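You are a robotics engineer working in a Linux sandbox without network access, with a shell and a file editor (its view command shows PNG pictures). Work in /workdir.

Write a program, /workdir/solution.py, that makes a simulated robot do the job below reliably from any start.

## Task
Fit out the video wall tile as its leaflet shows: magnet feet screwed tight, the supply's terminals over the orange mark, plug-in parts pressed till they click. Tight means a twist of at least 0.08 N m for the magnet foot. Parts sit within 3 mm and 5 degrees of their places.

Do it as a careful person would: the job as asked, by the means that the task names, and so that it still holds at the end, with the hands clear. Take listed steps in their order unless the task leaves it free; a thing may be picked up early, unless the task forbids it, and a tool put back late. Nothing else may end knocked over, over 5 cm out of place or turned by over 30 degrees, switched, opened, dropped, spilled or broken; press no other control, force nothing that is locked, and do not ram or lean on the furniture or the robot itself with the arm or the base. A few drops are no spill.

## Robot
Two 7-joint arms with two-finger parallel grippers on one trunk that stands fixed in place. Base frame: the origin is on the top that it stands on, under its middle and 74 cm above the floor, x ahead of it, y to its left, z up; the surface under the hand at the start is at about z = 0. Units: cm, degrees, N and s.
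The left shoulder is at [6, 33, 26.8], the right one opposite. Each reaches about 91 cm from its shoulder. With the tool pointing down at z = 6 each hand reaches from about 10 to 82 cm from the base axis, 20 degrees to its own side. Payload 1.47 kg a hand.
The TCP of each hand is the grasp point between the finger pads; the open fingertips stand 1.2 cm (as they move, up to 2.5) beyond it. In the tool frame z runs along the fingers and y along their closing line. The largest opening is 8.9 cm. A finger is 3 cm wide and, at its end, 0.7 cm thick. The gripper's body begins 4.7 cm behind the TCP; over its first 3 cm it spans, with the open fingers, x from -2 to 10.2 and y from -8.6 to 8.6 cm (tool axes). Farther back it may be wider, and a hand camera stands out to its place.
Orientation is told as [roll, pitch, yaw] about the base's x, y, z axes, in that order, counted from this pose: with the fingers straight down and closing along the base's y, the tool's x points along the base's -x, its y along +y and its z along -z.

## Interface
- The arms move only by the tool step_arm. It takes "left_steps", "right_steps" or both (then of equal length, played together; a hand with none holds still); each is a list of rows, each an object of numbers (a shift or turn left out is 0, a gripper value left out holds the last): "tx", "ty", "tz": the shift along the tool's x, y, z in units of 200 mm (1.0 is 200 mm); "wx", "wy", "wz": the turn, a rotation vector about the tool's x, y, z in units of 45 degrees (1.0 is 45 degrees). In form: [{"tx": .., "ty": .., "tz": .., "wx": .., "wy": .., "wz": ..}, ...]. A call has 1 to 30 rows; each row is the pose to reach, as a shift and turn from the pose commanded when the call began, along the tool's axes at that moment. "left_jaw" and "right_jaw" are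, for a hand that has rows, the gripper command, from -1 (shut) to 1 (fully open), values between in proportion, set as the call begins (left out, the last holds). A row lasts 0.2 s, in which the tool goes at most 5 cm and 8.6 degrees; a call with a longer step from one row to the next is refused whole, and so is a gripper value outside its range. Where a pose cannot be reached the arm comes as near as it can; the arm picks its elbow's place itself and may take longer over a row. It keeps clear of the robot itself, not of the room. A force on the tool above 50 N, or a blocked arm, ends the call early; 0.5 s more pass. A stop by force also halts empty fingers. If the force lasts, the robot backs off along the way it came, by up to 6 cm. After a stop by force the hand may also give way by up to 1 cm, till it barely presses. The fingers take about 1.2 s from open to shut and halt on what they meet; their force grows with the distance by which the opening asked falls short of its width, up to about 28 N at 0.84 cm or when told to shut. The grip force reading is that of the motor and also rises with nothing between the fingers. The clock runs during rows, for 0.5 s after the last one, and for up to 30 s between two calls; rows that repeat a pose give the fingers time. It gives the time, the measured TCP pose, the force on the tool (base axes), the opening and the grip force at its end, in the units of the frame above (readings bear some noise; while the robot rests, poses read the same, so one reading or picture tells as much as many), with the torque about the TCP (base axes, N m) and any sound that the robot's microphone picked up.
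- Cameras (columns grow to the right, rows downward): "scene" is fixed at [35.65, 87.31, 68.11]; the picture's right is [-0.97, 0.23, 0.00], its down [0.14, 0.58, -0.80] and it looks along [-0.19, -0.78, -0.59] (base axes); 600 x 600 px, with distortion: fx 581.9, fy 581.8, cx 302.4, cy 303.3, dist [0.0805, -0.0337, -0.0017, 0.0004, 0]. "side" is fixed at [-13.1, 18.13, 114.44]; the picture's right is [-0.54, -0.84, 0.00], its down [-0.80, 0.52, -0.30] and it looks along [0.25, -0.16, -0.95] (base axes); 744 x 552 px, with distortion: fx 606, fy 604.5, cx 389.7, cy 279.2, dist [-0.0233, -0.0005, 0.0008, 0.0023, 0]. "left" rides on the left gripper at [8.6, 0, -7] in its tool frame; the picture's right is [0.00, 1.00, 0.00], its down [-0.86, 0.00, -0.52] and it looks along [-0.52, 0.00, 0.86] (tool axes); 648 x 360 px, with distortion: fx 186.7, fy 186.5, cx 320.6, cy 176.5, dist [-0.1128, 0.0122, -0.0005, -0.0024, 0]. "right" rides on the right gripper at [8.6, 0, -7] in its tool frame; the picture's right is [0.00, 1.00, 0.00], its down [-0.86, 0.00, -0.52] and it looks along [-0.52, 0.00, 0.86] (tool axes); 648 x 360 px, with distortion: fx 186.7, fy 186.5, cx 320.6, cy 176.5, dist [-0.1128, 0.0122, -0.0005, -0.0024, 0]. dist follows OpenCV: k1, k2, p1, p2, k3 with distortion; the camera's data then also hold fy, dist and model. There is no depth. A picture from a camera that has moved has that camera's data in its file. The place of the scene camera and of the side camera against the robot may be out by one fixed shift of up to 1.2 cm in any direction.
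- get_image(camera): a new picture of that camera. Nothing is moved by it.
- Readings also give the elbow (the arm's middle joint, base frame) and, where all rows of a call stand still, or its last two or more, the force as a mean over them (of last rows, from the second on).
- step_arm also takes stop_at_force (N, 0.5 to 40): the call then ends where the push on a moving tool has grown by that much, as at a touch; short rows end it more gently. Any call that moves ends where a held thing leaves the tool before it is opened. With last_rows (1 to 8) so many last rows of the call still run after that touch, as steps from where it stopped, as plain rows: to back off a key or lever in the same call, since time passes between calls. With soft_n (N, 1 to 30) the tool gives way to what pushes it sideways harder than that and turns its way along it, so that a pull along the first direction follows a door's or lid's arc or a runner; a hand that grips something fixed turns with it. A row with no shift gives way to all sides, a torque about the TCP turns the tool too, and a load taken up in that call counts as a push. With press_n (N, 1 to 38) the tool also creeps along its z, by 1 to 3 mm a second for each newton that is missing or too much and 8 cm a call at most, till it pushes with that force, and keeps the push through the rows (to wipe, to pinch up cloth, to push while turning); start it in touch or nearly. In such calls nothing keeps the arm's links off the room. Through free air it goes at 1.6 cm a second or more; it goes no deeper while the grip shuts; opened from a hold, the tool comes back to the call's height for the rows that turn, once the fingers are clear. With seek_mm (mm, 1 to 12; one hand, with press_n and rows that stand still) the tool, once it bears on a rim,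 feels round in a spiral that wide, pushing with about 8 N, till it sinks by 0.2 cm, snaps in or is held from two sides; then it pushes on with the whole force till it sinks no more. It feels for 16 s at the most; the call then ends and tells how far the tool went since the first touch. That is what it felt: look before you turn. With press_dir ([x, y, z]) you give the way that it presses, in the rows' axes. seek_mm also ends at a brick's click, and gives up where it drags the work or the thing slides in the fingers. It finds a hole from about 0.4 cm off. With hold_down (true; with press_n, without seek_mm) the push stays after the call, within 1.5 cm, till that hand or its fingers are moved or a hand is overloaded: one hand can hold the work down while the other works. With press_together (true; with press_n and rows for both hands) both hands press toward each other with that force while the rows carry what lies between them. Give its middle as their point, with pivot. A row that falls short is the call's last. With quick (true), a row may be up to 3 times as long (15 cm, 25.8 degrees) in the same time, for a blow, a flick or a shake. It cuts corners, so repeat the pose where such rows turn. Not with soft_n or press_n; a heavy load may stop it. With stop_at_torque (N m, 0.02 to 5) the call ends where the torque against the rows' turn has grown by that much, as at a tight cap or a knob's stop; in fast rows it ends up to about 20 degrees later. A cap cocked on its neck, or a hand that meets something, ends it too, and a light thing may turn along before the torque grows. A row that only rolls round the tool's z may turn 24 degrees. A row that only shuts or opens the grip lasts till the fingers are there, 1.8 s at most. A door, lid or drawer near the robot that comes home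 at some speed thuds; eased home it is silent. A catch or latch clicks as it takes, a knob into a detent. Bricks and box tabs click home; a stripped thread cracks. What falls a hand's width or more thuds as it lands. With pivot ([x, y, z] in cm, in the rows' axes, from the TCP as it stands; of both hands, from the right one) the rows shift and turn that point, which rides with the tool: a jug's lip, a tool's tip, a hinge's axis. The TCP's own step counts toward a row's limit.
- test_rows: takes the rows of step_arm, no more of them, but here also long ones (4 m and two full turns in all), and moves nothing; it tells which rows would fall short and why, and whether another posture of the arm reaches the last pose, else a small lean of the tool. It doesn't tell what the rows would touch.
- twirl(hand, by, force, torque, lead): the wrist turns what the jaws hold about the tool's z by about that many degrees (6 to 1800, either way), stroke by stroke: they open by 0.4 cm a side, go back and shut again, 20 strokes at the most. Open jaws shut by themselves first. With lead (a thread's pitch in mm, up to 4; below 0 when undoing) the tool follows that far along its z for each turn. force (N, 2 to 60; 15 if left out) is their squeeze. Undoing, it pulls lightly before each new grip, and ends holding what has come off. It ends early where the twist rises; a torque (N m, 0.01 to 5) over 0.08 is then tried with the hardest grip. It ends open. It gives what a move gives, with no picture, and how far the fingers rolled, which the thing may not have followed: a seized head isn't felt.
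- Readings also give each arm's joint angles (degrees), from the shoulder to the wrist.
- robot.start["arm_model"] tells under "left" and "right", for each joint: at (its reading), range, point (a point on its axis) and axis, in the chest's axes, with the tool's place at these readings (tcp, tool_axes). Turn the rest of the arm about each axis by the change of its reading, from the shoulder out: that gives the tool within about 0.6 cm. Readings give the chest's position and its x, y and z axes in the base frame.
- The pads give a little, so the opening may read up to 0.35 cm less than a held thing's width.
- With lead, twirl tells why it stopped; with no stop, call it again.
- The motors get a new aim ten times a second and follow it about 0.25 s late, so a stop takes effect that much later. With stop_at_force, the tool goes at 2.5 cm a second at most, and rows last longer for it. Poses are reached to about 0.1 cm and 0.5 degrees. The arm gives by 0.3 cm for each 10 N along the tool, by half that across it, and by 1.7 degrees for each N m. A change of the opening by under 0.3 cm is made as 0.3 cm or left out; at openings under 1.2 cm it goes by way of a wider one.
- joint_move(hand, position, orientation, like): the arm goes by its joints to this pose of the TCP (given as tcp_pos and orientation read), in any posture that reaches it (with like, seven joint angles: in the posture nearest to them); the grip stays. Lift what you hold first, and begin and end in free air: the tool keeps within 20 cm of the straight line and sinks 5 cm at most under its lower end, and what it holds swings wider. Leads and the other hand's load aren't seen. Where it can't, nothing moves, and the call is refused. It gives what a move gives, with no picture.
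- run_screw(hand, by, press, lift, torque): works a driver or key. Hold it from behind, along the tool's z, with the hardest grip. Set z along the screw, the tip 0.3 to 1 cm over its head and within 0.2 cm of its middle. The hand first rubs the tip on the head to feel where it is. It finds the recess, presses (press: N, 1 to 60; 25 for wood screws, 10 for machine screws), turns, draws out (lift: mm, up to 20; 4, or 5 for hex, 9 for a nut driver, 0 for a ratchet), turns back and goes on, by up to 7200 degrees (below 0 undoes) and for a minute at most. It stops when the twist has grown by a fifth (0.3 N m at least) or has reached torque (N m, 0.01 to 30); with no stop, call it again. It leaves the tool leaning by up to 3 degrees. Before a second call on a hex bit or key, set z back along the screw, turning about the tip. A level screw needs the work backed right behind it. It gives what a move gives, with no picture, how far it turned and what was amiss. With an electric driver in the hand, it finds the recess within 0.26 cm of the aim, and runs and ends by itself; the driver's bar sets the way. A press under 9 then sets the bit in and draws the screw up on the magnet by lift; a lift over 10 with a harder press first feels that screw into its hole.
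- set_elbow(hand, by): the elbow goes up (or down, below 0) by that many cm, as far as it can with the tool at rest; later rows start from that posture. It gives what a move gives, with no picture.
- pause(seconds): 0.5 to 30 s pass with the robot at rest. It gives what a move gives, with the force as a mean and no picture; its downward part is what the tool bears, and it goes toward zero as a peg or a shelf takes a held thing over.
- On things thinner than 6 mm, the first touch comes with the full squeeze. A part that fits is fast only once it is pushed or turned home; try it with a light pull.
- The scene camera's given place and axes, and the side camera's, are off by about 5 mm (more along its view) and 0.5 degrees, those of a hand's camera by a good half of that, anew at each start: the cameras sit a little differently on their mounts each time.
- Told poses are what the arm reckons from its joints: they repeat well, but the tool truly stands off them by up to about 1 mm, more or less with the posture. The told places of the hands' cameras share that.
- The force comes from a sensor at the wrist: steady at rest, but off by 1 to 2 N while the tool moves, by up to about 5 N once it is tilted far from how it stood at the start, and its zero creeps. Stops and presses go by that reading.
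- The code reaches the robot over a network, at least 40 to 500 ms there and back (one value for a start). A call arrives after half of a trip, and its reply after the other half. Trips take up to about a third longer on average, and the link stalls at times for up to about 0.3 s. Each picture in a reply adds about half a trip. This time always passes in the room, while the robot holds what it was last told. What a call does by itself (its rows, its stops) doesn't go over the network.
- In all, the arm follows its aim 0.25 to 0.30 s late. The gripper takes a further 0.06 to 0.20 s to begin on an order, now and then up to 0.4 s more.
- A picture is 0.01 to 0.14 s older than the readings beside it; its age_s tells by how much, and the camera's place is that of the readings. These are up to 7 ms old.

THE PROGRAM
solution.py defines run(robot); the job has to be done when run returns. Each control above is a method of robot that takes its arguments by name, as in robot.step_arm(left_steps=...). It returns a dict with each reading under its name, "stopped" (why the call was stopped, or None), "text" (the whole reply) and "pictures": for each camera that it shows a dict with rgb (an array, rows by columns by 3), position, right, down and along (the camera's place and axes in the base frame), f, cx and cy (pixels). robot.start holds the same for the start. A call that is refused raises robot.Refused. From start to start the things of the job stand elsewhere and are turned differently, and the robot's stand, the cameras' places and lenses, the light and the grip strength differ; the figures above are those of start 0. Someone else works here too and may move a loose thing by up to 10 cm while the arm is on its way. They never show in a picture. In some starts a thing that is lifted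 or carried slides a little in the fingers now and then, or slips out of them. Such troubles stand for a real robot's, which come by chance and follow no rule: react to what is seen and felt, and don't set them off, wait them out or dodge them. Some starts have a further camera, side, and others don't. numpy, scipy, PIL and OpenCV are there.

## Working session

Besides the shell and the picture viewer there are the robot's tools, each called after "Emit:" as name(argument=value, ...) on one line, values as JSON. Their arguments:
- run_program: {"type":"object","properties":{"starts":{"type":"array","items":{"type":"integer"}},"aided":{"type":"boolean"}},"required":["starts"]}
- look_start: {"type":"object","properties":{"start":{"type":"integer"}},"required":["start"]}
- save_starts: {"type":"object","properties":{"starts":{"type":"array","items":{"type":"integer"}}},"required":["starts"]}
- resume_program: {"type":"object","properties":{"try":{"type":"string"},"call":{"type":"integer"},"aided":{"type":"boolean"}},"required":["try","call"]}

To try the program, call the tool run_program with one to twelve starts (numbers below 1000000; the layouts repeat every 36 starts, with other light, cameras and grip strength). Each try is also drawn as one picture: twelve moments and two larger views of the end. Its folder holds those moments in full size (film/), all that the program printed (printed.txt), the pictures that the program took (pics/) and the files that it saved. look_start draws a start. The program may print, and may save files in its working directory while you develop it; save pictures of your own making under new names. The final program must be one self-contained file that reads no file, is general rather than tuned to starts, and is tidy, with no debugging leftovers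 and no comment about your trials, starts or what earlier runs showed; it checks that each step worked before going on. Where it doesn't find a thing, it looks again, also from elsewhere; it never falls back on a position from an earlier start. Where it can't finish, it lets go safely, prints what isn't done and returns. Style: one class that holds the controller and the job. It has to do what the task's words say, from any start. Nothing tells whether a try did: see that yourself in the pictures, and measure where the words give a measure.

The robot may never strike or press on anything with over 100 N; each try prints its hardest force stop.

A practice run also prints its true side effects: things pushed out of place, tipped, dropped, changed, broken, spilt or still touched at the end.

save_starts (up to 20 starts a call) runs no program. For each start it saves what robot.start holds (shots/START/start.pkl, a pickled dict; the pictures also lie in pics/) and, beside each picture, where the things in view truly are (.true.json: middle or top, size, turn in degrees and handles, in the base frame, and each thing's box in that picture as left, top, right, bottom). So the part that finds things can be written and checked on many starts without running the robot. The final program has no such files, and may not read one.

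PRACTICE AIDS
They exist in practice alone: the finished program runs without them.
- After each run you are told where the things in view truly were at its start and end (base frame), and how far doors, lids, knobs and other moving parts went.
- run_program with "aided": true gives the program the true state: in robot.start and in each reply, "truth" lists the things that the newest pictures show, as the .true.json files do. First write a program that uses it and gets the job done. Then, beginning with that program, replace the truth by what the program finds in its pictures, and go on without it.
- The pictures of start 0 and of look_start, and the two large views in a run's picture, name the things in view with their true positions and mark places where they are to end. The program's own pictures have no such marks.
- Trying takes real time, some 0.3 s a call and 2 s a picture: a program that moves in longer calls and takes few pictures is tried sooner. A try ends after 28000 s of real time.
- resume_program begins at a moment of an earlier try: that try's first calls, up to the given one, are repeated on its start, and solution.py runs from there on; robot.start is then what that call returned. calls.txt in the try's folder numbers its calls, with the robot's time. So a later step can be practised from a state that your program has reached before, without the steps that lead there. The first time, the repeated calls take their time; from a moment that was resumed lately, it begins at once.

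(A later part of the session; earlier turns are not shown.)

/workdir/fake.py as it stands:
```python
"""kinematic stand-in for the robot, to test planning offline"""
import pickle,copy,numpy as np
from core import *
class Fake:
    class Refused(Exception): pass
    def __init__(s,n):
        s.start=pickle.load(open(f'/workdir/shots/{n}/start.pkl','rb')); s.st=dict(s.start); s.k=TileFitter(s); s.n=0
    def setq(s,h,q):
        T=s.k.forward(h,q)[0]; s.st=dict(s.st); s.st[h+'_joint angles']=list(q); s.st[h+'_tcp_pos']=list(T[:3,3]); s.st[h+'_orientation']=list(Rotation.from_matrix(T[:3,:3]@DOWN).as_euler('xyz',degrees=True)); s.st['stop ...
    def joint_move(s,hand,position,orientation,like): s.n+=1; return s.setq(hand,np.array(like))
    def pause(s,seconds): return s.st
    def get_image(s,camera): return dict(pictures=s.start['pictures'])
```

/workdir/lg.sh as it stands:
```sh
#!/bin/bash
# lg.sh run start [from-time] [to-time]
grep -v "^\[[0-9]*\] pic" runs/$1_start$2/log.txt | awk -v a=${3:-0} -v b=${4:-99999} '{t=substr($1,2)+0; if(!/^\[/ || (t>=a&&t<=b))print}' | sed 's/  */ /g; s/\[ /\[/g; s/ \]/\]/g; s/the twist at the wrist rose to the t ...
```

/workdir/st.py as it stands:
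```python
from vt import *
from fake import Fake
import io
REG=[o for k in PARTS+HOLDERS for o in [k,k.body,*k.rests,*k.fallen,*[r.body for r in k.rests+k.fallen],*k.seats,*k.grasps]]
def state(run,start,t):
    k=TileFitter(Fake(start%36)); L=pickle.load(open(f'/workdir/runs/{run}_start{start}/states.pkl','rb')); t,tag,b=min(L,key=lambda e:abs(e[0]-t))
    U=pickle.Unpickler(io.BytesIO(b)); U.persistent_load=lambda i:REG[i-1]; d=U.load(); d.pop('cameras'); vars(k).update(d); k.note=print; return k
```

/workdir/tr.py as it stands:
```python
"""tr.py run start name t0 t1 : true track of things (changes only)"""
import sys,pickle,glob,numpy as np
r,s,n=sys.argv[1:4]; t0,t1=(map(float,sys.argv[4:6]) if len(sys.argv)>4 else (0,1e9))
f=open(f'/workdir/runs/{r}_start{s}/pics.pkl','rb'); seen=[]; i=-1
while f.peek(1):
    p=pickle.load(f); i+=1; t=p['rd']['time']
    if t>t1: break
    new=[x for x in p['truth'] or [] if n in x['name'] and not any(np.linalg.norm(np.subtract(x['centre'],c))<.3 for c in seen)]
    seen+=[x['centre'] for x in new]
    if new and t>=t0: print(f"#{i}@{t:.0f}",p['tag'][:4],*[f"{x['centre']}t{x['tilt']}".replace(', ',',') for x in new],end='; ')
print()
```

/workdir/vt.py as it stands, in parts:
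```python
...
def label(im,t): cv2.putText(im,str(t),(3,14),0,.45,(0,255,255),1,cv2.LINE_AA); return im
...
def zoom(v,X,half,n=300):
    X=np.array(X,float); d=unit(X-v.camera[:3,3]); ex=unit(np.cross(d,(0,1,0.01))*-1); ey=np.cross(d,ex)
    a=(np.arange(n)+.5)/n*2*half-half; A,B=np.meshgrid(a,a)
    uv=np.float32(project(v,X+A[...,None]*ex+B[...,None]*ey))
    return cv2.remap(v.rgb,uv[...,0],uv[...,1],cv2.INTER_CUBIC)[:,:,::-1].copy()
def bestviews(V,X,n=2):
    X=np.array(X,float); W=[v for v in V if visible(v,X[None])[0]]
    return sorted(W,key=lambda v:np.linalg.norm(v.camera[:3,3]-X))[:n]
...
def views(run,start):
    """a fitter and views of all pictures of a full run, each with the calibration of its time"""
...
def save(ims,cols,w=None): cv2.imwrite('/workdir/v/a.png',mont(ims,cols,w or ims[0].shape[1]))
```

Emit:
run_program(starts=[40,46,48,51,80,45,57,63], aided=true)

```text
start 40: the program ran to its end; ended at 1225 s after 517 calls; force stops 0; side effects: tile pin on the floor; picture: runs/041_start40/film.png
truly, at the start (base frame, cm): power supply middle [26.2, -33.6, 1.5], turned -89.0 degrees; hub cover middle [35.6, -34.0, 1.5], turned -76.0 degrees; magnet foot middle [31.4, 7.9, 1.2], turned 159.0 degrees; magnet foot middle [3.2, 9.0, 1.2], turned 174.0 degrees; magnet foot middle [10.5, -13.6, 1.2], turned -19.0 degrees; magnet foot middle [26.4, 31.7, 1.2], turned 58.0 degrees; locating pin middle [13.0, 11.6, 0.7], turned -108.0 degrees; locating pin middle [15.8, 6.9, 0.7], turned 38.0 degrees; side lock middle [41.3, 9.2, 0.8], turned 71.0 degrees; side lock middle [31.7, 28.3, 0.8], turned -2.0 degrees; power inlet middle [7.8, -21.3, 1.4], turned 69.0 degrees; power outlet middle [5.1, -15.9, 1.4], turned -10.0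 degrees; carrying handle middle [40.6, 31.5, 0.7], turned 23.0 degrees; hub board middle [13.8, -48.7, 0.9], turned 105.0 degrees; receiving card middle [33.5, -53.2, 0.8], turned -86.0 degrees; tile leaflet middle [56.7, -10.4, 13.3], turned -89.0 degrees
truly, at the end (base frame, cm): power supply middle [26.2, -33.6, 1.5], turned -89.0 degrees; hub cover middle [35.6, -34.0, 1.5], turned -76.0 degrees; magnet foot middle [41.6, -19.1, 4.2], turned -114.0 degrees; magnet foot middle [21.3, 1.1, 4.2], turned 110.0 degrees; magnet foot middle [41.5, 1.1, 4.2], turned -1.0 degrees; magnet foot middle [24.9, 22.2, 2.5], turned 30.0 degrees; locating pin middle [-39.2, -20.8, -73.3], turned 18.0 degrees; locating pin middle [15.8, 6.9, 0.7], turned 38.0 degrees; side lock middle [41.3, 9.2, 0.8], turned 71.0 degrees; side lock middle [31.7, 28.3, 0.8], turned -2.0 degrees; power inlet middle [7.8, -21.3, 1.4], turned 69.0 degrees; power outlet middle [5.1, -15.9, 1.4], turned -10.0 degrees; carrying handle middle [40.6, 31.5, 0.7], turned 23.0 degrees; hub board middle [13.8, -48.7, 0.9], turned 105.0 degrees; receiving card middle [33.5, -53.2, 0.8], turned -86.0 degrees; narrow led module middle [23.9, 55.0, 6.4], turned -90.0 degrees
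solution.py:910: UserWarning: Gimbal lock detected. Setting third angle to zero since it is not possible to uniquely determine all angles.
  return self.hop(hand, first, halfway) and self.hop(hand, halfway, second, goal)

start 46: the program ran to its end; ended at 1315 s after 574 calls; force stops 0; side effects: none; picture: runs/041_start46/film.png
truly, at the start (base frame, cm): power supply middle [19.5, -15.5, 1.5], turned 19.0 degrees; hub cover middle [39.5, -12.5, 1.5], turned -160.0 degrees; magnet foot middle [16.8, 43.7, 1.2], turned -115.0 degrees; magnet foot middle [42.8, 28.4, 1.2], turned -28.0 degrees; magnet foot middle [48.9, 49.6, 1.2], turned 140.0 degrees; magnet foot middle [13.4, 18.2, 1.2], turned 53.0 degrees; locating pin middle [16.6, -2.0, 0.7], turned -109.0 degrees; locating pin middle [22.3, 55.4, 0.7], turned 131.0 degrees; side lock middle [17.5, 26.6, 0.8], turned 65.0 degrees; side lock middle [63.5, 35.7, 0.8], turned 173.0 degrees; power inlet middle [58.8, -16.9, 1.4], turned 65.0 degrees; power outlet middle [24.8, -41.0, 1.4], turned 85.0 degrees; carrying handle middle [49.4, 41.2, 0.7], turned -88.0 degrees; hub board middle [59.5, -31.9, 0.9], turned -175.0 degrees; receiving card middle [43.6, -25.5, 0.8], turned -14.0 degrees; tile leaflet middle [62.8, 9.3, 13.3], turned -90.0 degrees
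truly, at the end (base frame, cm): power supply middle [19.5, -15.5, 1.5], turned 19.0 degrees; hub cover middle [39.5, -12.5, 1.5], turned -160.0 degrees; magnet foot middle [46.6, 21.1, 4.2], turned 16.0 degrees; magnet foot middle [46.6, 0.9, 4.2], turned -69.0 degrees; magnet foot middle [26.4, 0.9, 4.2], turned 81.0 degrees; magnet foot middle [26.4, 21.1, 4.2], turned -65.0 degrees; locating pin middle [16.6, -2.0, 0.7], turned -109.0 degrees; locating pin middle [22.3, 55.4, 0.7], turned 131.0 degrees; side lock middle [17.5, 26.6, 0.8], turned 65.0 degrees; side lock middle [63.5, 35.7, 0.8], turned 173.0 degrees; power inlet middle [58.8, -16.9, 1.4], turned 65.0 degrees; power outlet middle [24.8, -41.0, 1.4], turned 85.0 degrees; carrying handle middle [49.4, 41.2, 0.7], turned -88.0 degrees; hub board middle [59.5, -31.9, 0.9], turned -175.0 degrees; receiving card middle [43.6, -25.5, 0.8], turned -14.0 degrees; narrow led module middle [28.9, 75.0, 6.4], turned -90.0 degrees
solution.py:910: UserWarning: Gimbal lock detected. Setting third angle to zero since it is not possible to uniquely determine all angles.
  return self.hop(hand, first, halfway) and self.hop(hand, halfway, second, goal)

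start 48: the program ran to its end; ended at 1227 s after 567 calls; force stops 0; side effects: none; picture: runs/041_start48/film.png
truly, at the start (base frame, cm): power supply middle [12.5, -16.9, 1.5], turned -111.0 degrees; hub cover middle [45.1, -27.0, 1.5], turned -102.0 degrees; magnet foot middle [38.2, 42.1, 1.2], turned 168.0 degrees; magnet foot middle [21.4, 35.1, 1.0], turned -90.0 degrees; magnet foot middle [20.1, 12.1, 1.2], turned 179.0 degrees; magnet foot middle [19.4, 33.2, 1.2], turned 101.0 degrees; locating pin middle [19.1, 16.3, 0.7], turned 68.0 degrees; locating pin middle [20.2, 3.2, 0.7], turned -165.0 degrees; side lock middle [13.4, 17.5, 0.8], turned 61.0 degrees; side lock middle [35.4, 16.6, 0.8], turned 107.0 degrees; power inlet middle [61.7, -36.4, 1.4], turned -20.0 degrees; power outlet middle [36.3, -48.9, 1.4], turned 102.0 degrees; carrying handle middle [46.9, 30.8, 2.6], turned -84.0 degrees; hub board middle [27.4, -22.4, 0.9], turned -79.0 degrees; receiving card middle [56.9, -26.4, 0.8], turned 126.0 degrees; tile leaflet middle [62.1, 2.6, 13.3], turned -89.0 degrees
truly, at the end (base frame, cm): power supply middle [12.5, -16.9, 1.5], turned -111.0 degrees; hub cover middle [45.1, -27.0, 1.5], turned -102.0 degrees; magnet foot middle [46.6, 11.1, 4.2], turned -78.0 degrees; magnet foot middle [26.4, -9.1, 4.2], turned 126.0 degrees; magnet foot middle [28.0, 9.0, 3.3], turned -39.0 degrees; magnet foot middle [46.6, -9.1, 4.2], turned 101.0 degrees; locating pin middle [19.1, 16.3, 0.7], turned 68.0 degrees; locating pin middle [20.2, 3.2, 0.7], turned -165.0 degrees; side lock middle [13.4, 17.5, 0.8], turned 61.0 degrees; side lock middle [35.4, 16.6, 0.8], turned 107.0 degrees; power inlet middle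 [61.7, -36.4, 1.4], turned -20.0 degrees; power outlet middle [36.3, -48.9, 1.4], turned 102.0 degrees; carrying handle middle [46.9, 30.9, 2.6], turned -84.0 degrees; hub board middle [27.4, -22.4, 0.9], turned -79.0 degrees; receiving card middle [56.9, -26.4, 0.8], turned 126.0 degrees; narrow led module middle [34.3, 65.0, 6.4], turned -90.0 degrees
solution.py:910: UserWarning: Gimbal lock detected. Setting third angle to zero since it is not possible to uniquely determine all angles.
  return self.hop(hand, first, halfway) and self.hop(hand, halfway, second, goal)

start 51: the program ran to its end; ended at 1292 s after 487 calls; force stops 0; side effects: none; picture: runs/041_start51/film.png
truly, at the start (base frame, cm): power supply middle [57.3, -42.5, 1.5], turned -10.0 degrees; hub cover middle [11.0, -49.2, 1.5], turned -33.0 degrees; magnet foot middle [10.7, 2.7, 1.2], turned -38.0 degrees; magnet foot middle [32.5, 26.7, 1.2], turned -129.0 degrees; magnet foot middle [8.9, 10.7, 1.2], turned -163.0 degrees; magnet foot middle [22.0, 28.7, 1.2], turned 176.0 degrees; locating pin middle [33.4, 2.9, 0.7], turned -180.0 degrees; locating pin middle [44.3, 3.6, 0.7], turned 95.0 degrees; side lock middle [12.2, 19.8, 0.8], turned 71.0 degrees; side lock middle [38.7, 27.6, 0.8], turned -9.0 degrees; power inlet middle [13.5, -22.7, 1.4], turned -80.0 degrees; power outlet middle [33.5, -47.2, 1.4], turned 137.0 degrees; carrying handle middle [42.1, 13.0, 2.6], turned -90.0 degrees; hub board middle [32.4, -33.6, 0.9], turned -39.0 degrees; receiving card middle [45.3, -57.8, 0.8], turned 29.0 degrees; tile leaflet middle [57.4, -14.0, 13.3], turned -90.0 degrees
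truly, at the end (base frame, cm): power supply middle [57.3, -42.5, 1.5], turned -10.0 degrees; hub cover middle [11.0, -49.2, 1.5], turned -33.0 degrees; magnet foot middle [15.6, 22.4, -3.3], turned 5.0 degrees; magnet foot middle [21.5, -3.9, 4.2], turned 125.0 degrees; magnet foot middle [41.6, -24.1, 4.2], turned -28.0 degrees; magnet foot middle [30.7, 6.8, 0.9], turned 64.0 degrees; locating pin middle [31.3, 1.8, 0.7], turned -13.0 degrees; locating pin middle [44.3, 3.6, 0.7], turned 95.0 degrees; side lock middle [12.2, 19.8, 0.8], turned 71.0 degrees; side lock middle [38.7, 27.6, 0.8], turned -9.0 degrees; power inlet middle [13.5, -22.7, 1.4], turned -80.0 degrees; power outlet middle [33.5, -47.2, 1.4], turned 137.0 degrees; carrying handle middle [42.1, 13.0, 2.6], turned -90.0 degrees; hub board middle [32.4, -33.6, 0.9], turned -39.0 degrees; receiving card middle [45.3, -57.8, 0.8], turned 29.0 degrees; narrow led module middle [23.9, 50.0, 6.4], turned -90.0 degrees
solution.py:910: UserWarning: Gimbal lock detected. Setting third angle to zero since it is not possible to uniquely determine all angles.
  return self.hop(hand, first, halfway) and self.hop(hand, halfway, second, goal)

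start 80: the program ran to its end; ended at 1092 s after 472 calls; force stops 0; side effects: stud holder was pushed out of place; picture: runs/041_start80/film.png
truly, at the start (base frame, cm): power supply middle [28.3, -62.1, 1.5], turned -17.0 degrees; hub cover middle [36.2, -40.4, 1.5], turned -88.0 degrees; magnet foot middle [16.4, -12.0, 1.2], turned -12.0 degrees; magnet foot middle [57.8, 8.4, 1.2], turned 137.0 degrees; magnet foot middle [37.5, 3.1, 1.2], turned -24.0 degrees; magnet foot middle [27.4, 1.8, 1.2], turned 77.0 degrees; locating pin middle [25.6, 26.3, 0.7], turned 119.0 degrees; locating pin middle [19.6, 2.5, 0.7], turned -65.0 degrees; side lock middle [15.8, 20.9, 0.8], turned -109.0 degrees; side lock middle [47.1, 2.9, 0.8], turned -174.0 degrees; power inlet middle [18.7, -45.3, 1.4], turned 93.0 degrees; power outlet middle [30.1, -34.9, 1.4], turned 4.0 degrees; carrying handle middle [42.7, 27.2, 0.7], turned -3.0 degrees; hub board middle [46.4, -37.0, 0.9], turned 71.0 degrees; receiving card middle [44.3, -54.8, 0.8], turned -40.0 degrees; lock holder middle [43.5, 13.0, 0.7], turned -90.0 degrees
truly, at the end (base frame, cm): power supply middle [28.3, -62.1, 1.5], turned -17.0 degrees; hub cover middle [36.2, -40.4, 1.5], turned -88.0 degrees; magnet foot middle [24.4, 21.3, 1.2], turned -124.0 degrees; magnet foot middle [27.2, 8.8, 1.2], turned 113.0 degrees; magnet foot middle [46.6, -3.9, 4.2], turned 39.0 degrees; magnet foot middle [26.4, -3.9, 4.2], turned 135.0 degrees; locating pin middle [25.6, 26.3, 0.7], turned 119.0 degrees; locating pin middle [18.8, 2.1, 0.7], turned -154.0 degrees; side lock middle [15.8, 20.9, 0.8], turned -109.0 degrees; side lock middle [47.5, 2.8, 0.8], turned -176.0 degrees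; power inlet middle [18.7, -45.3, 1.4], turned 93.0 degrees; power outlet middle [30.1, -34.9, 1.4], turned 4.0 degrees; carrying handle middle [42.7, 27.2, 0.7], turned -2.0 degrees; hub board middle [46.4, -37.0, 0.9], turned 71.0 degrees; receiving card middle [44.3, -54.8, 0.8], turned -40.0 degrees; narrow led module middle [28.9, 50.0, 6.4], turned -90.0 degrees

start 45: the program ran to its end; ended at 948 s after 415 calls; force stops 0; side effects: none; picture: runs/041_start45/film.png
truly, at the start (base frame, cm): power supply middle [6.1, -55.9, 1.5], turned 115.0 degrees; hub cover middle [39.7, -56.1, 1.5], turned -2.0 degrees; magnet foot middle [15.2, -40.3, 1.2], turned -130.0 degrees; magnet foot middle [12.0, -23.6, 1.2], turned 96.0 degrees; magnet foot middle [25.9, 2.1, 1.0], turned 3.0 degrees; magnet foot middle [32.3, 7.2, 1.2], turned 151.0 degrees; locating pin middle [27.4, -19.2, 0.7], turned 9.0 degrees; locating pin middle [11.5, -5.2, 0.7], turned 29.0 degrees; side lock middle [5.6, -16.3, 0.8], turned -141.0 degrees; side lock middle [22.3, 6.3, 0.8], turned -89.0 degrees; power inlet middle [39.7, -71.4, 1.4], turned 90.0 degrees; power outlet middle [57.1, -64.4, 1.4], turned -12.0 degrees; carrying handle middle [49.5, -9.4, 0.9], turned -63.0 degrees; hub board middle [18.0, -56.9, 0.9], turned -69.0 degrees; receiving card middle [23.1, -83.9, 0.8], turned 69.0 degrees; lock holder middle [38.5, -7.0, 0.7], turned -90.0 degrees
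truly, at the end (base frame, cm): power supply middle [6.1, -55.9, 1.5], turned 115.0 degrees; hub cover middle [39.7, -56.1, 1.5], turned -2.0 degrees; magnet foot middle [21.3, -23.8, 4.2], turned -86.0 degrees; magnet foot middle [20.7, -41.8, 3.4], turned -155.0 degrees; magnet foot middle [41.5, -23.9, 4.2], turned -95.0 degrees; magnet foot middle [41.5, -44.1, 4.3], turned -97.0 degrees; locating pin middle [27.4, -19.2, 0.7], turned 9.0 degrees; locating pin middle [11.5, -5.2, 0.7], turned 29.0 degrees; side lock middle [5.6, -16.3, 0.8], turned -141.0 degrees; side lock middle [22.3, 6.3, 0.8], turned -89.0 degrees; power inlet middle [39.7, -71.4, 1.4], turned 90.0 degrees; power outlet middle [57.1, -64.4, 1.4], turned -12.0 degrees; carrying handle middle [49.5, -9.4, 0.9], turned -63.0 degrees; hub board middle [18.0, -56.9, 0.9], turned -69.0 degrees; receiving card middle [23.1, -83.9, 0.8], turned 69.0 degrees; corner post middle [32.3, 67.0, 7.5], turned -90.0 degrees

start 57: the program ran to its end; ended at 1048 s after 422 calls; force stops 0; side effects: tile magnet on the floor; picture: runs/041_start57/film.png
truly, at the start (base frame, cm): power supply middle [15.9, -16.6, 1.5], turned 84.0 degrees; hub cover middle [52.5, -26.2, 1.5], turned -8.0 degrees; magnet foot middle [16.9, 16.2, 1.2], turned 91.0 degrees; magnet foot middle [19.8, 26.7, 1.2], turned -119.0 degrees; magnet foot middle [32.6, 39.1, 1.2], turned 176.0 degrees; magnet foot middle [42.9, 43.6, 1.2], turned 27.0 degrees; locating pin middle [12.7, 6.4, 0.7], turned 72.0 degrees; locating pin middle [35.3, 21.7, 0.7], turned -70.0 degrees; side lock middle [64.6, 27.7, 0.8], turned 27.0 degrees; side lock middle [40.9, 24.8, 1.6], turned -90.0 degrees; power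 inlet middle [40.3, -34.5, 1.4], turned -101.0 degrees; power outlet middle [48.6, -38.8, 1.4], turned -83.0 degrees; carrying handle middle [41.6, 18.3, 0.7], turned 169.0 degrees; hub board middle [35.9, -21.5, 0.9], turned -167.0 degrees; receiving card middle [16.4, -34.3, 0.8], turned 25.0 degrees; tile leaflet middle [62.4, 1.0, 13.3], turned -90.0 degrees
truly, at the end (base frame, cm): power supply middle [15.9, -16.6, 1.5], turned 84.0 degrees; hub cover middle [52.5, -26.2, 1.5], turned -8.0 degrees; magnet foot middle [46.6, -9.1, 4.2], turned 53.0 degrees; magnet foot middle [26.4, 11.0, 4.2], turned 150.0 degrees; magnet foot middle [-139.0, 67.4, -73.0], turned -59.0 degrees; magnet foot middle [31.9, 58.6, 1.0], turned 50.0 degrees; locating pin middle [12.7, 6.4, 0.7], turned 72.0 degrees; locating pin middle [35.0, 21.0, 0.7], turned -157.0 degrees; side lock middle [64.6, 27.7, 0.8], turned 27.0 degrees; side lock middle [38.0, 22.7, 1.1], turned -97.0 degrees; power inlet middle [40.3, -34.5, 1.4], turned -101.0 degrees; power outlet middle [48.6, -38.8, 1.4], turned -83.0 degrees; carrying handle middle [41.6, 18.1, 0.7], turned 170.0 degrees; hub board middle [35.9, -21.5, 0.9], turned -167.0 degrees; receiving card middle [16.4, -34.3, 0.8], turned 25.0 degrees; narrow led module middle [28.9, 65.0, 6.4], turned -90.0 degrees
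solution.py:910: UserWarning: Gimbal lock detected. Setting third angle to zero since it is not possible to uniquely determine all angles.
  return self.hop(hand, first, halfway) and self.hop(hand, halfway, second, goal)

start 63: the program ran to its end; ended at 1590 s after 725 calls; force stops 0; side effects: tile magnet on the floor; picture: runs/041_start63/film.png
truly, at the start (base frame, cm): power supply middle [11.2, -17.3, 1.5], turned -103.0 degrees; hub cover middle [38.4, -38.3, 1.5], turned 93.0 degrees; magnet foot middle [16.4, -5.5, 1.2], turned 20.0 degrees; magnet foot middle [23.1, 18.6, 1.2], turned 104.0 degrees; magnet foot middle [46.8, 17.4, 1.2], turned 169.0 degrees; magnet foot middle [6.7, 23.0, 1.2], turned 113.0 degrees; locating pin middle [25.6, 36.7, 0.6], turned 92.0 degrees; locating pin middle [16.4, 0.6, 0.7], turned 153.0 degrees; side lock middle [16.8, 13.9, 0.8], turned -79.0 degrees; side lock middle [16.9, 34.7, 0.8], turned -131.0 degrees; power inlet middle [46.5, -24.9, 1.4], turned 136.0 degrees; power outlet middle [21.4, -23.4, 1.4], turned -65.0 degrees; carrying handle middle [35.7, 23.9, 2.1], turned -89.0 degrees; hub board middle [34.9, -22.2, 0.9], turned -59.0 degrees; receiving card middle [54.8, -38.9, 0.8], turned 154.0 degrees; pillar cap middle [31.0, 52.0, 1.3], turned -86.0 degrees
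truly, at the end (base frame, cm): power supply middle [11.2, -17.3, 1.5], turned -103.0 degrees; hub cover middle [38.4, -38.3, 1.5], turned 93.0 degrees; magnet foot middle [-343.9, -128.4, -73.0], turned 14.0 degrees; magnet foot middle [26.4, -9.2, 4.3], turned -24.0 degrees; magnet foot middle [51.3, 0.5, 1.0], turned 180.0 degrees; magnet foot middle [26.3, 11.0, 4.2], turned 86.0 degrees; locating pin middle [16.4, 0.6, 0.7], turned 153.0 degrees; side lock middle [16.8, 13.9, 0.8], turned -79.0 degrees; side lock middle [16.9, 34.7, 0.8], turned -131.0 degrees; power inlet middle [46.5, -24.9, 1.4], turned 136.0 degrees; power outlet middle [21.4, -23.4, 1.4], turned -65.0 degrees; carrying handle middle [35.7, 23.9, 2.1], turned -89.0 degrees; hub board middle [34.9, -22.2, 0.9], turned -59.0 degrees; receiving card middle [54.8, -38.9, 0.8], turned 154.0 degrees; narrow led module middle [28.9, 65.0, 6.4], turned -90.0 degrees; narrow led module middle [34.3, 65.0, 6.4], turned -90.0 degrees
solution.py:910: UserWarning: Gimbal lock detected. Setting third angle to zero since it is not possible to uniquely determine all angles.
  return self.hop(hand, first, halfway) and self.hop(hand, halfway, second, goal)
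solution.py:915: UserWarning: Gimbal lock detected. Setting third angle to zero since it is not possible to uniquely determine all angles.
  if path and all(self.hop(hand, self.joints(hand), node, goal if node is path[-1] else None) for node in path):
```

```bash
cd /workdir; head -4 mon.txt; for s in 40 46 48 51 80 45 57 63; do echo "== $s $(./lg.sh 041 $s | grep 'DROP\|SUNK\|GAVEUP\|fitted' | sed 's/DROP foot //; s/foot //; s/tilt /t/; s/, /,/g; s/ -> /→/' | tr '\n' ' ')"; done
```

```text
  ;%CPU %MEM COMMAND;28.3 5.2 python3.13;28.3 5.3 python3.13;23.6 5.1 python3.13;23.6 5.3 python3.13;23.6 5.1 python3.13;
  ;%CPU %MEM COMMAND;26.9 4.3 python3.13;26.9 4.3 python3.13;26.9 4.2 python3.13;26.9 4.4 python3.13;26.9 5.1 python3.13;
  ;%CPU %MEM COMMAND;9.6 0.4 python3.13;4.8 0.4 python3.13;4.8 0.4 python3.13;0.0 0.5 process_a+;0.0 0.0 kthreadd;
  ;%CPU %MEM COMMAND;66.6 4.5 python3.13;47.6 4.8 python3.13;42.8 5.0 python3.13;23.8 4.8 python3.13;4.8 0.5 process_a+;
== 40 [141] [21.3 0.9 9.8] t0→([18.8,8.0,1.0],90)  [224] [14.3 11.8 6.8] t5→([16.5,11.1,1.2],180)  [363] fitted [404] [18.9 -1.2 9.7] t117→([15.0,0.3,1.0],90)  [448] [13.8 -3.6 7.2] t90→([13.9,-3.5,1.0],90)  [617] fitted [668] [41.5 -19.1 7.3] t1→([41.6,-19.1,4.3],0) TILE [748] fitted [810] [38.5 28.6 30.3] t57→([41.2,35.0,1.2],180)  [870] [37.6 6.9 15.] t90→([24.9,22.2,2.5],180)  [1185] GAVEUP foot 
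== 46 [164] [24.9 6.8 10.2] t40→([29.4,12.1,3.6],180) TILE [245] [49.3 37.5 8.5] t3→([54.7,38.8,1.2],180)  [363] fitted [412] [23. 47.9 8.5] t12→([21.0,44.7,1.2],180)  [466] [44.5 41.8 10.1] t143→([43.3,58.0,1.0],90)  [565] fitted [797] [46. 48.1 9.5] t49→([45.1,48.7,1.2],180)  [842] [43.1 38.6 9.9] t151→([45.6,27.1,1.0],90)  [1049] fitted [1117] [14.8 7.9 11.1] t153→([15.7,7.2,1.2],180)  [1166] [15.5 1.6 8.4] t156→([16.1,1.2,1.2],180)  [1304] fitted 
== 48 [109] [28.1 8.7 12.3] t0→([28.0,8.9,3.3],42) TILE [179] [21.4 19.3 11.5] t90→([19.4,19.9,1.2],180)  [298] fitted [420] [35.1 24.5 8.] t9→([36.8,23.6,1.0],90)  [462] [16.2 -3.8 7.] t90→([18.6,-1.5,1.0],90)  [597] fitted [645] [45.7 28.7 8.9] t0→([43.3,29.4,2.2],41)  [702] [47.5 16.3 10.6] t28→([43.6,19.0,1.2],180)  [863] fitted [1186] GAVEUP foot 
== 51 [146] [21.4 -4.2 9.9] t0→([20.8,-6.8,3.4],90) TILE [231] [15.1 3.5 9.7] t40→([13.9,3.4,1.0],90)  [386] fitted [445] [12.5 3.1 12.8] t0→([12.3,3.2,-1.4],1)  [445] SUNK foot [507] [22.9 -4.2 10.5] t40→([21.0,-6.7,3.4],90) TILE [609] [37.7 1. 15.] t90→([35.0,4.3,1.2],180)  [993] fitted [1054] [32.5 3.9 11.9] t120→([30.7,6.8,0.9],41)  [1250] GAVEUP foot 
== 80 [145] [26.4 -2.3 10.5] t40→([22.8,2.6,-1.4],1)  [145] SUNK foot [200] [26.4 -3.9 9.8] t0→([26.4,-3.9,4.3],0) TILE [270] fitted [451] [44. 23.4 21.9] t140→([48.8,23.1,1.0],90)  [498] [37.4 15.2 9.6] t60→([27.2,8.8,1.2],180)  [744] GAVEUP foot [816] [39. 3.9 13.8] t40→([45.1,3.6,1.0],90)  [876] [30.5 7.7 7.8] t87→([27.2,8.8,1.2],180)  [1085] fitted 
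== 45 [137] [21.3 -23.8 7.3] t0→([21.4,-23.9,4.3],0) TILE [214] fitted [268] [41.6 -43.8 7.4] t0→([41.6,-43.7,4.6],0) TILE [351] fitted [405] [10.8 -12.4 7.5] t90→([4.9,-12.6,1.0],90)  [491] [38.2 -16.2 12.4] t66→([33.2,-17.9,1.0],90)  [591] fitted [651] [23.1 -41.1 8.8] t0→([20.7,-41.8,3.4],90) TILE [906] GAVEUP foot 
== 57 [143] [48.5 22.6 12.2] t41→([52.8,29.4,-1.4],0)  [143] SUNK foot [210] [46.7 -9.2 9.8] t0→([46.6,-9.1,4.3],0) TILE [281] fitted [407] [23.9 19.4 9.1] t1→([24.9,17.6,1.0],90)  [457] [16.2 -2.3 6.9] t90→([19.8,-6.0,1.2],180)  [666] fitted [1010] GAVEUP foot 
== 63 [118] [26.5 -9. 7.4] t0→([23.9,-17.3,1.0],90)  [355] [18.9 -11.9 7.8] t90→([19.0,-12.0,1.2],180)  [561] fitted [597] [24.5 12.5 14.1] t40→([16.6,16.7,1.2],180)  [653] [22.8 15.7 9.8] t153→([21.5,15.9,1.2],180)  [760] fitted [868] [32. -22.8 18.2] t61→([46.8,17.4,1.2],0)  [959] [49. 3.1 12.9] t40→([51.3,0.5,1.0],90)  [1191] GAVEUP foot [1550] GAVEUP foot 
```

```bash
cd /workdir && cat > ll.sh <<'E'
#!/bin/bash
# compact log: ll.sh run start t0 t1
./lg.sh $1 $2 $3 $4 | grep -v "\] -- \|TRUE\|in hand\|\] rim\|\] probe\|\] meet\|refused\|no travel\|dropped\| at \[" | sed 's/it is not where it was thought to be/NT/; s/the table had to be searched again/SURVEY/; s/the fingers did not get hold of it/nohold/; s/the fingers have no room to take it or to push it/NOPUSH/; s/the fingers had no room to take it/noroom/; s/no camera gets a view of it/noview/; s/it is no longer where it was/gone/; s/^\[[0-9]*\] [a-z ]*: //; s/measured \([0-9]\) \(\[[^]]*\]\) \[\([0-9.]*\)[^]]*\]/m\1\2\3/; s/TILTED /T/; s/ \(0\|90\|180\)\.0$//; s/\(\.[0-9]\)[0-9]\([] ]\)/\1\2/g; s/mean None //' | cut -c1-120 | tr '\n' '|' | cut -c1-${CAP:-1100}; echo
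E
chmod +x ll.sh; for a in "40 870 1190" "48 109 170" "48 863 1190" "51 1054 1250" "80 498 745" "45 651 906" "63 959 1191"; do echo "== $a"; CAP=900 ./ll.sh 041 $a; done
```

```text
== 40 870 1190
[870] DROP foot [37.6 6.9 15.] tilt 90 -> ([24.9, 22.2, 2.5], 180) |[886] m0[41.8 13.1 1.5]0.3 T18.41|NT|noview|[906] m3[37.9 43.3 0.9]1.0 42.0|[914] m3[37.9 43.3 0.9]1.0 42.0|NOPUSH|SURVEY|[1010] m1[21.3 -18.9 2.8]1.11|[1021] m1[20.9 -19.1 2.9]1.06|NOPUSH|[1050] m1[21.4 -18.9 2.9]1.05|[1061] m1[20.9 -19.1 2.9]1.07|NOPUSH|[1087] m1[21.2 -18.7 3.5]1.06|[1098] m1[20.9 -19.1 2.8]1.04|NOPUSH|[1124] m1[21.2 -18.7 3.4]1.06|[1134] m1[20.8 -19.1 2.9]1.07|NOPUSH|noview|SURVEY|[1185] GAVEUP foot|

== 48 109 170
[109] DROP foot [28.1 8.7 12.3] tilt 0 -> ([28.0, 8.9, 3.3], 42) TILE|[122] m1[26.3 10.7 2.9]1.02|[132] m1[25.9 11.0 3.2]0.8 T85.28|NT|[152] m1[21.3 35.1 0.9]1.5|[161] take right move 1.9 2.3 [0.1 2.4] 0.6 3.27|

== 48 863 1190
[863] foot fitted|[877] m1[3.8 -0.5 0.9]0.43|NT|[894] m1[23.5 -11.8 1.2]0.85|[903] m0[23.2 -12.1 0.8]0.5|NT|[923] m0[28.5 -12.1 1.7]0.65|NT|[945] m0[46.6 11.0 4.1]1.53|[945] shove left [-4. 6.9 0.] -7.11|noroom|[977] m2[43.8 13.4 4.3]0.45|NT|SURVEY|[1058] m3[43.3 53.1 0.9]1. 42.0|[1068] m3[42.9 53.2 0.9]0.9 42.0|NT|[1085] m1[24.0 13.7 1.6]0.5 T94.81|NT|[1102] m1[23.9 9.1 1.3]0.6 T89.85|NT|[1117] m1[23.2 0.2 2.4]0.6|NT|[1132] m1[23.9 -1.9 1.9]0.67|NT|SURVEY|[1186] GAVEUP foot|

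== 51 1054 1250
[1054] DROP foot [32.5 3.9 11.9] tilt 120 -> ([30.7, 6.8, 0.9], 41) |[1071] m0[31.5 6.3 1.1]1.0 T8.4|[1078] m2[31.0 6.6 1.4]0.9 T144.0|NT|noview|[1090] m1[2.7 -28.9 0.9]1.24|[1090] m1[2.7 -28.9 0.9]1.24|NOPUSH|SURVEY|[1193] m0[18.5 -1.2 1.0]0.66|NT|noview|noview|noview|noview|SURVEY|[1250] GAVEUP foot|

== 80 498 745
[498] DROP foot [37.4 15.2 9.6] tilt 60 -> ([27.2, 8.8, 1.2], 180) |SURVEY|[592] m1[46.6 -24.3 2.9]0.85|[603] m1[46.9 -24.0 3.4]0.65|NT|[626] m2[24.1 21.2 1.5]1.2 T156.86|[633] m2[24.3 21.2 1.1]0.97|NT|[654] m1[23.8 -26.8 1.6]0.38|NT|[670] m1[48.9 -33.3 0.9]0.93|[678] m1[48.9 -33.3 0.9]0.79|NT|[698] m1[42.4 12.9 2.9]0.4 T113.91|NT|SURVEY|[744] GAVEUP foot|

== 45 651 906
[651] DROP foot [23.1 -41.1 8.8] tilt 0 -> ([20.7, -41.8, 3.4], 90) TILE|[668] m1[21.3 -43.5 3.3]1.0 T77.63|[681] m1[21.6 -44.0 2.8]1.02|NT|[712] m1[50.0 -54.3 0.9]0.72|[717] m1[50.7 -54.2 0.8]0.63|NT|[727] m1[9.2 -28.8 0.9]1.14|[727] m1[9.2 -28.8 0.9]1.14|NOPUSH|noview|SURVEY|[814] m1[2.4 -28.7 0.9]1.06|[814] m1[2.4 -28.7 0.9]1.06|NOPUSH|[829] m1[6.1 -27.6 0.9]1.04|[829] m1[6.1 -27.6 0.9]1.04|NOPUSH|noview|noview|[850] m1[9.9 -36.4 0.9]0.99|[850] m1[9.9 -36.4 0.9]0.99|NOPUSH|SURVEY|[906] GAVEUP foot|

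== 63 959 1191
[959] DROP foot [49. 3.1 12.9] tilt 40 -> ([51.3, 0.5, 1.0], 90) |SURVEY|[1031] m1[46.6 -8.6 3.5]1.0 T117.88|[1042] m1[46.6 -8.6 3.7]0.7 T105.49|NT|[1064] m1[46.5 11.5 3.3]0.8 T79.15|[1074] m1[46.9 11.2 3.4]0.7 T111.55|NT|[1092] m1[51.3 0.5 0.9]1.26|[1102] m1[51.3 0.5 0.9]1.13|NOPUSH|[1121] m1[51.2 0.3 0.9]1.21|[1129] m1[51.2 0.6 0.9]1.24|NOPUSH|[1145] m1[51.3 0.6 0.9]1.27|[1155] m1[51.2 0.6 0.9]1.15|NOPUSH|SURVEY|[1191] GAVEUP foot|noview|
```

```bash
cd /workdir && export OMP_NUM_THREADS=1 OPENBLAS_NUM_THREADS=1 && cat > t34.py <<'E'
from st import *
ims=[]
for s,t0,X in eval(sys.argv[2]):
    k,V=views(sys.argv[1],s)
    for v in bestviews([v for v in V if v.rd['time']>t0 and v.tag!='drop'],X,2): ims.append(label(zoom(v,X,5,240),f"{s} {v.rd['time']:.0f}"))
save(ims,6)
E
python3 t34.py 041 "[(40,871,(24.9,22.2,2.5)),(48,110,(28,8.9,3.3)),(51,1055,(30.7,6.8,.9)),(80,499,(27.2,8.8,1.2)),(45,652,(20.7,-41.8,3.4)),(63,960,(51.3,.5,1))]"; python3 tr.py 041 80 holder;  python3 tr.py 041 80 foot | cut -c1-700
```

```text
#7@50 surv [28.5,13.0,0.7]t0; #8@53 surv [43.5,13.0,0.7]t0; #21@284 exam [36.4,13.4,1.8]t8; 
#0@8 find [16.4,-12.0,1.2]t0 [57.8,8.4,1.2]t0 [37.5,3.1,1.2]t0 [27.4,1.8,1.2]t0; #13@145 drop [22.8,2.6,-1.4]t1 [28.2,1.8,0.9]t41; #14@150 exam [22.9,2.5,-0.6]t4; #15@159 exam [23.1,3.7,-1.5]t0; #16@181 take [23.8,7.5,-1.5]t0; #17@200 drop [25.3,10.6,-1.5]t0 [26.4,-3.9,4.3]t0; #18@205 exam [25.8,11.3,-1.5]t0; #19@213 exam [26.8,12.5,-1.5]t0; #20@275 exam [24.4,21.3,1.2]t180; #26@356 exam [66.8,10.5,1.2]t180; #32@451 drop [48.8,23.1,1.0]t90; #36@498 drop [27.2,8.8,1.2]t180; #71@816 drop [45.1,3.6,1.0]t90; #76@876 drop [20.6,2.5,1.0]t90; #83@967 exam [16.2,-6.4,1.0]t90; #87@1020 hand [46.3,7.0,12.9]t45; #89@1043 sigh [46.7,-3.9,7.4]t1; 
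```

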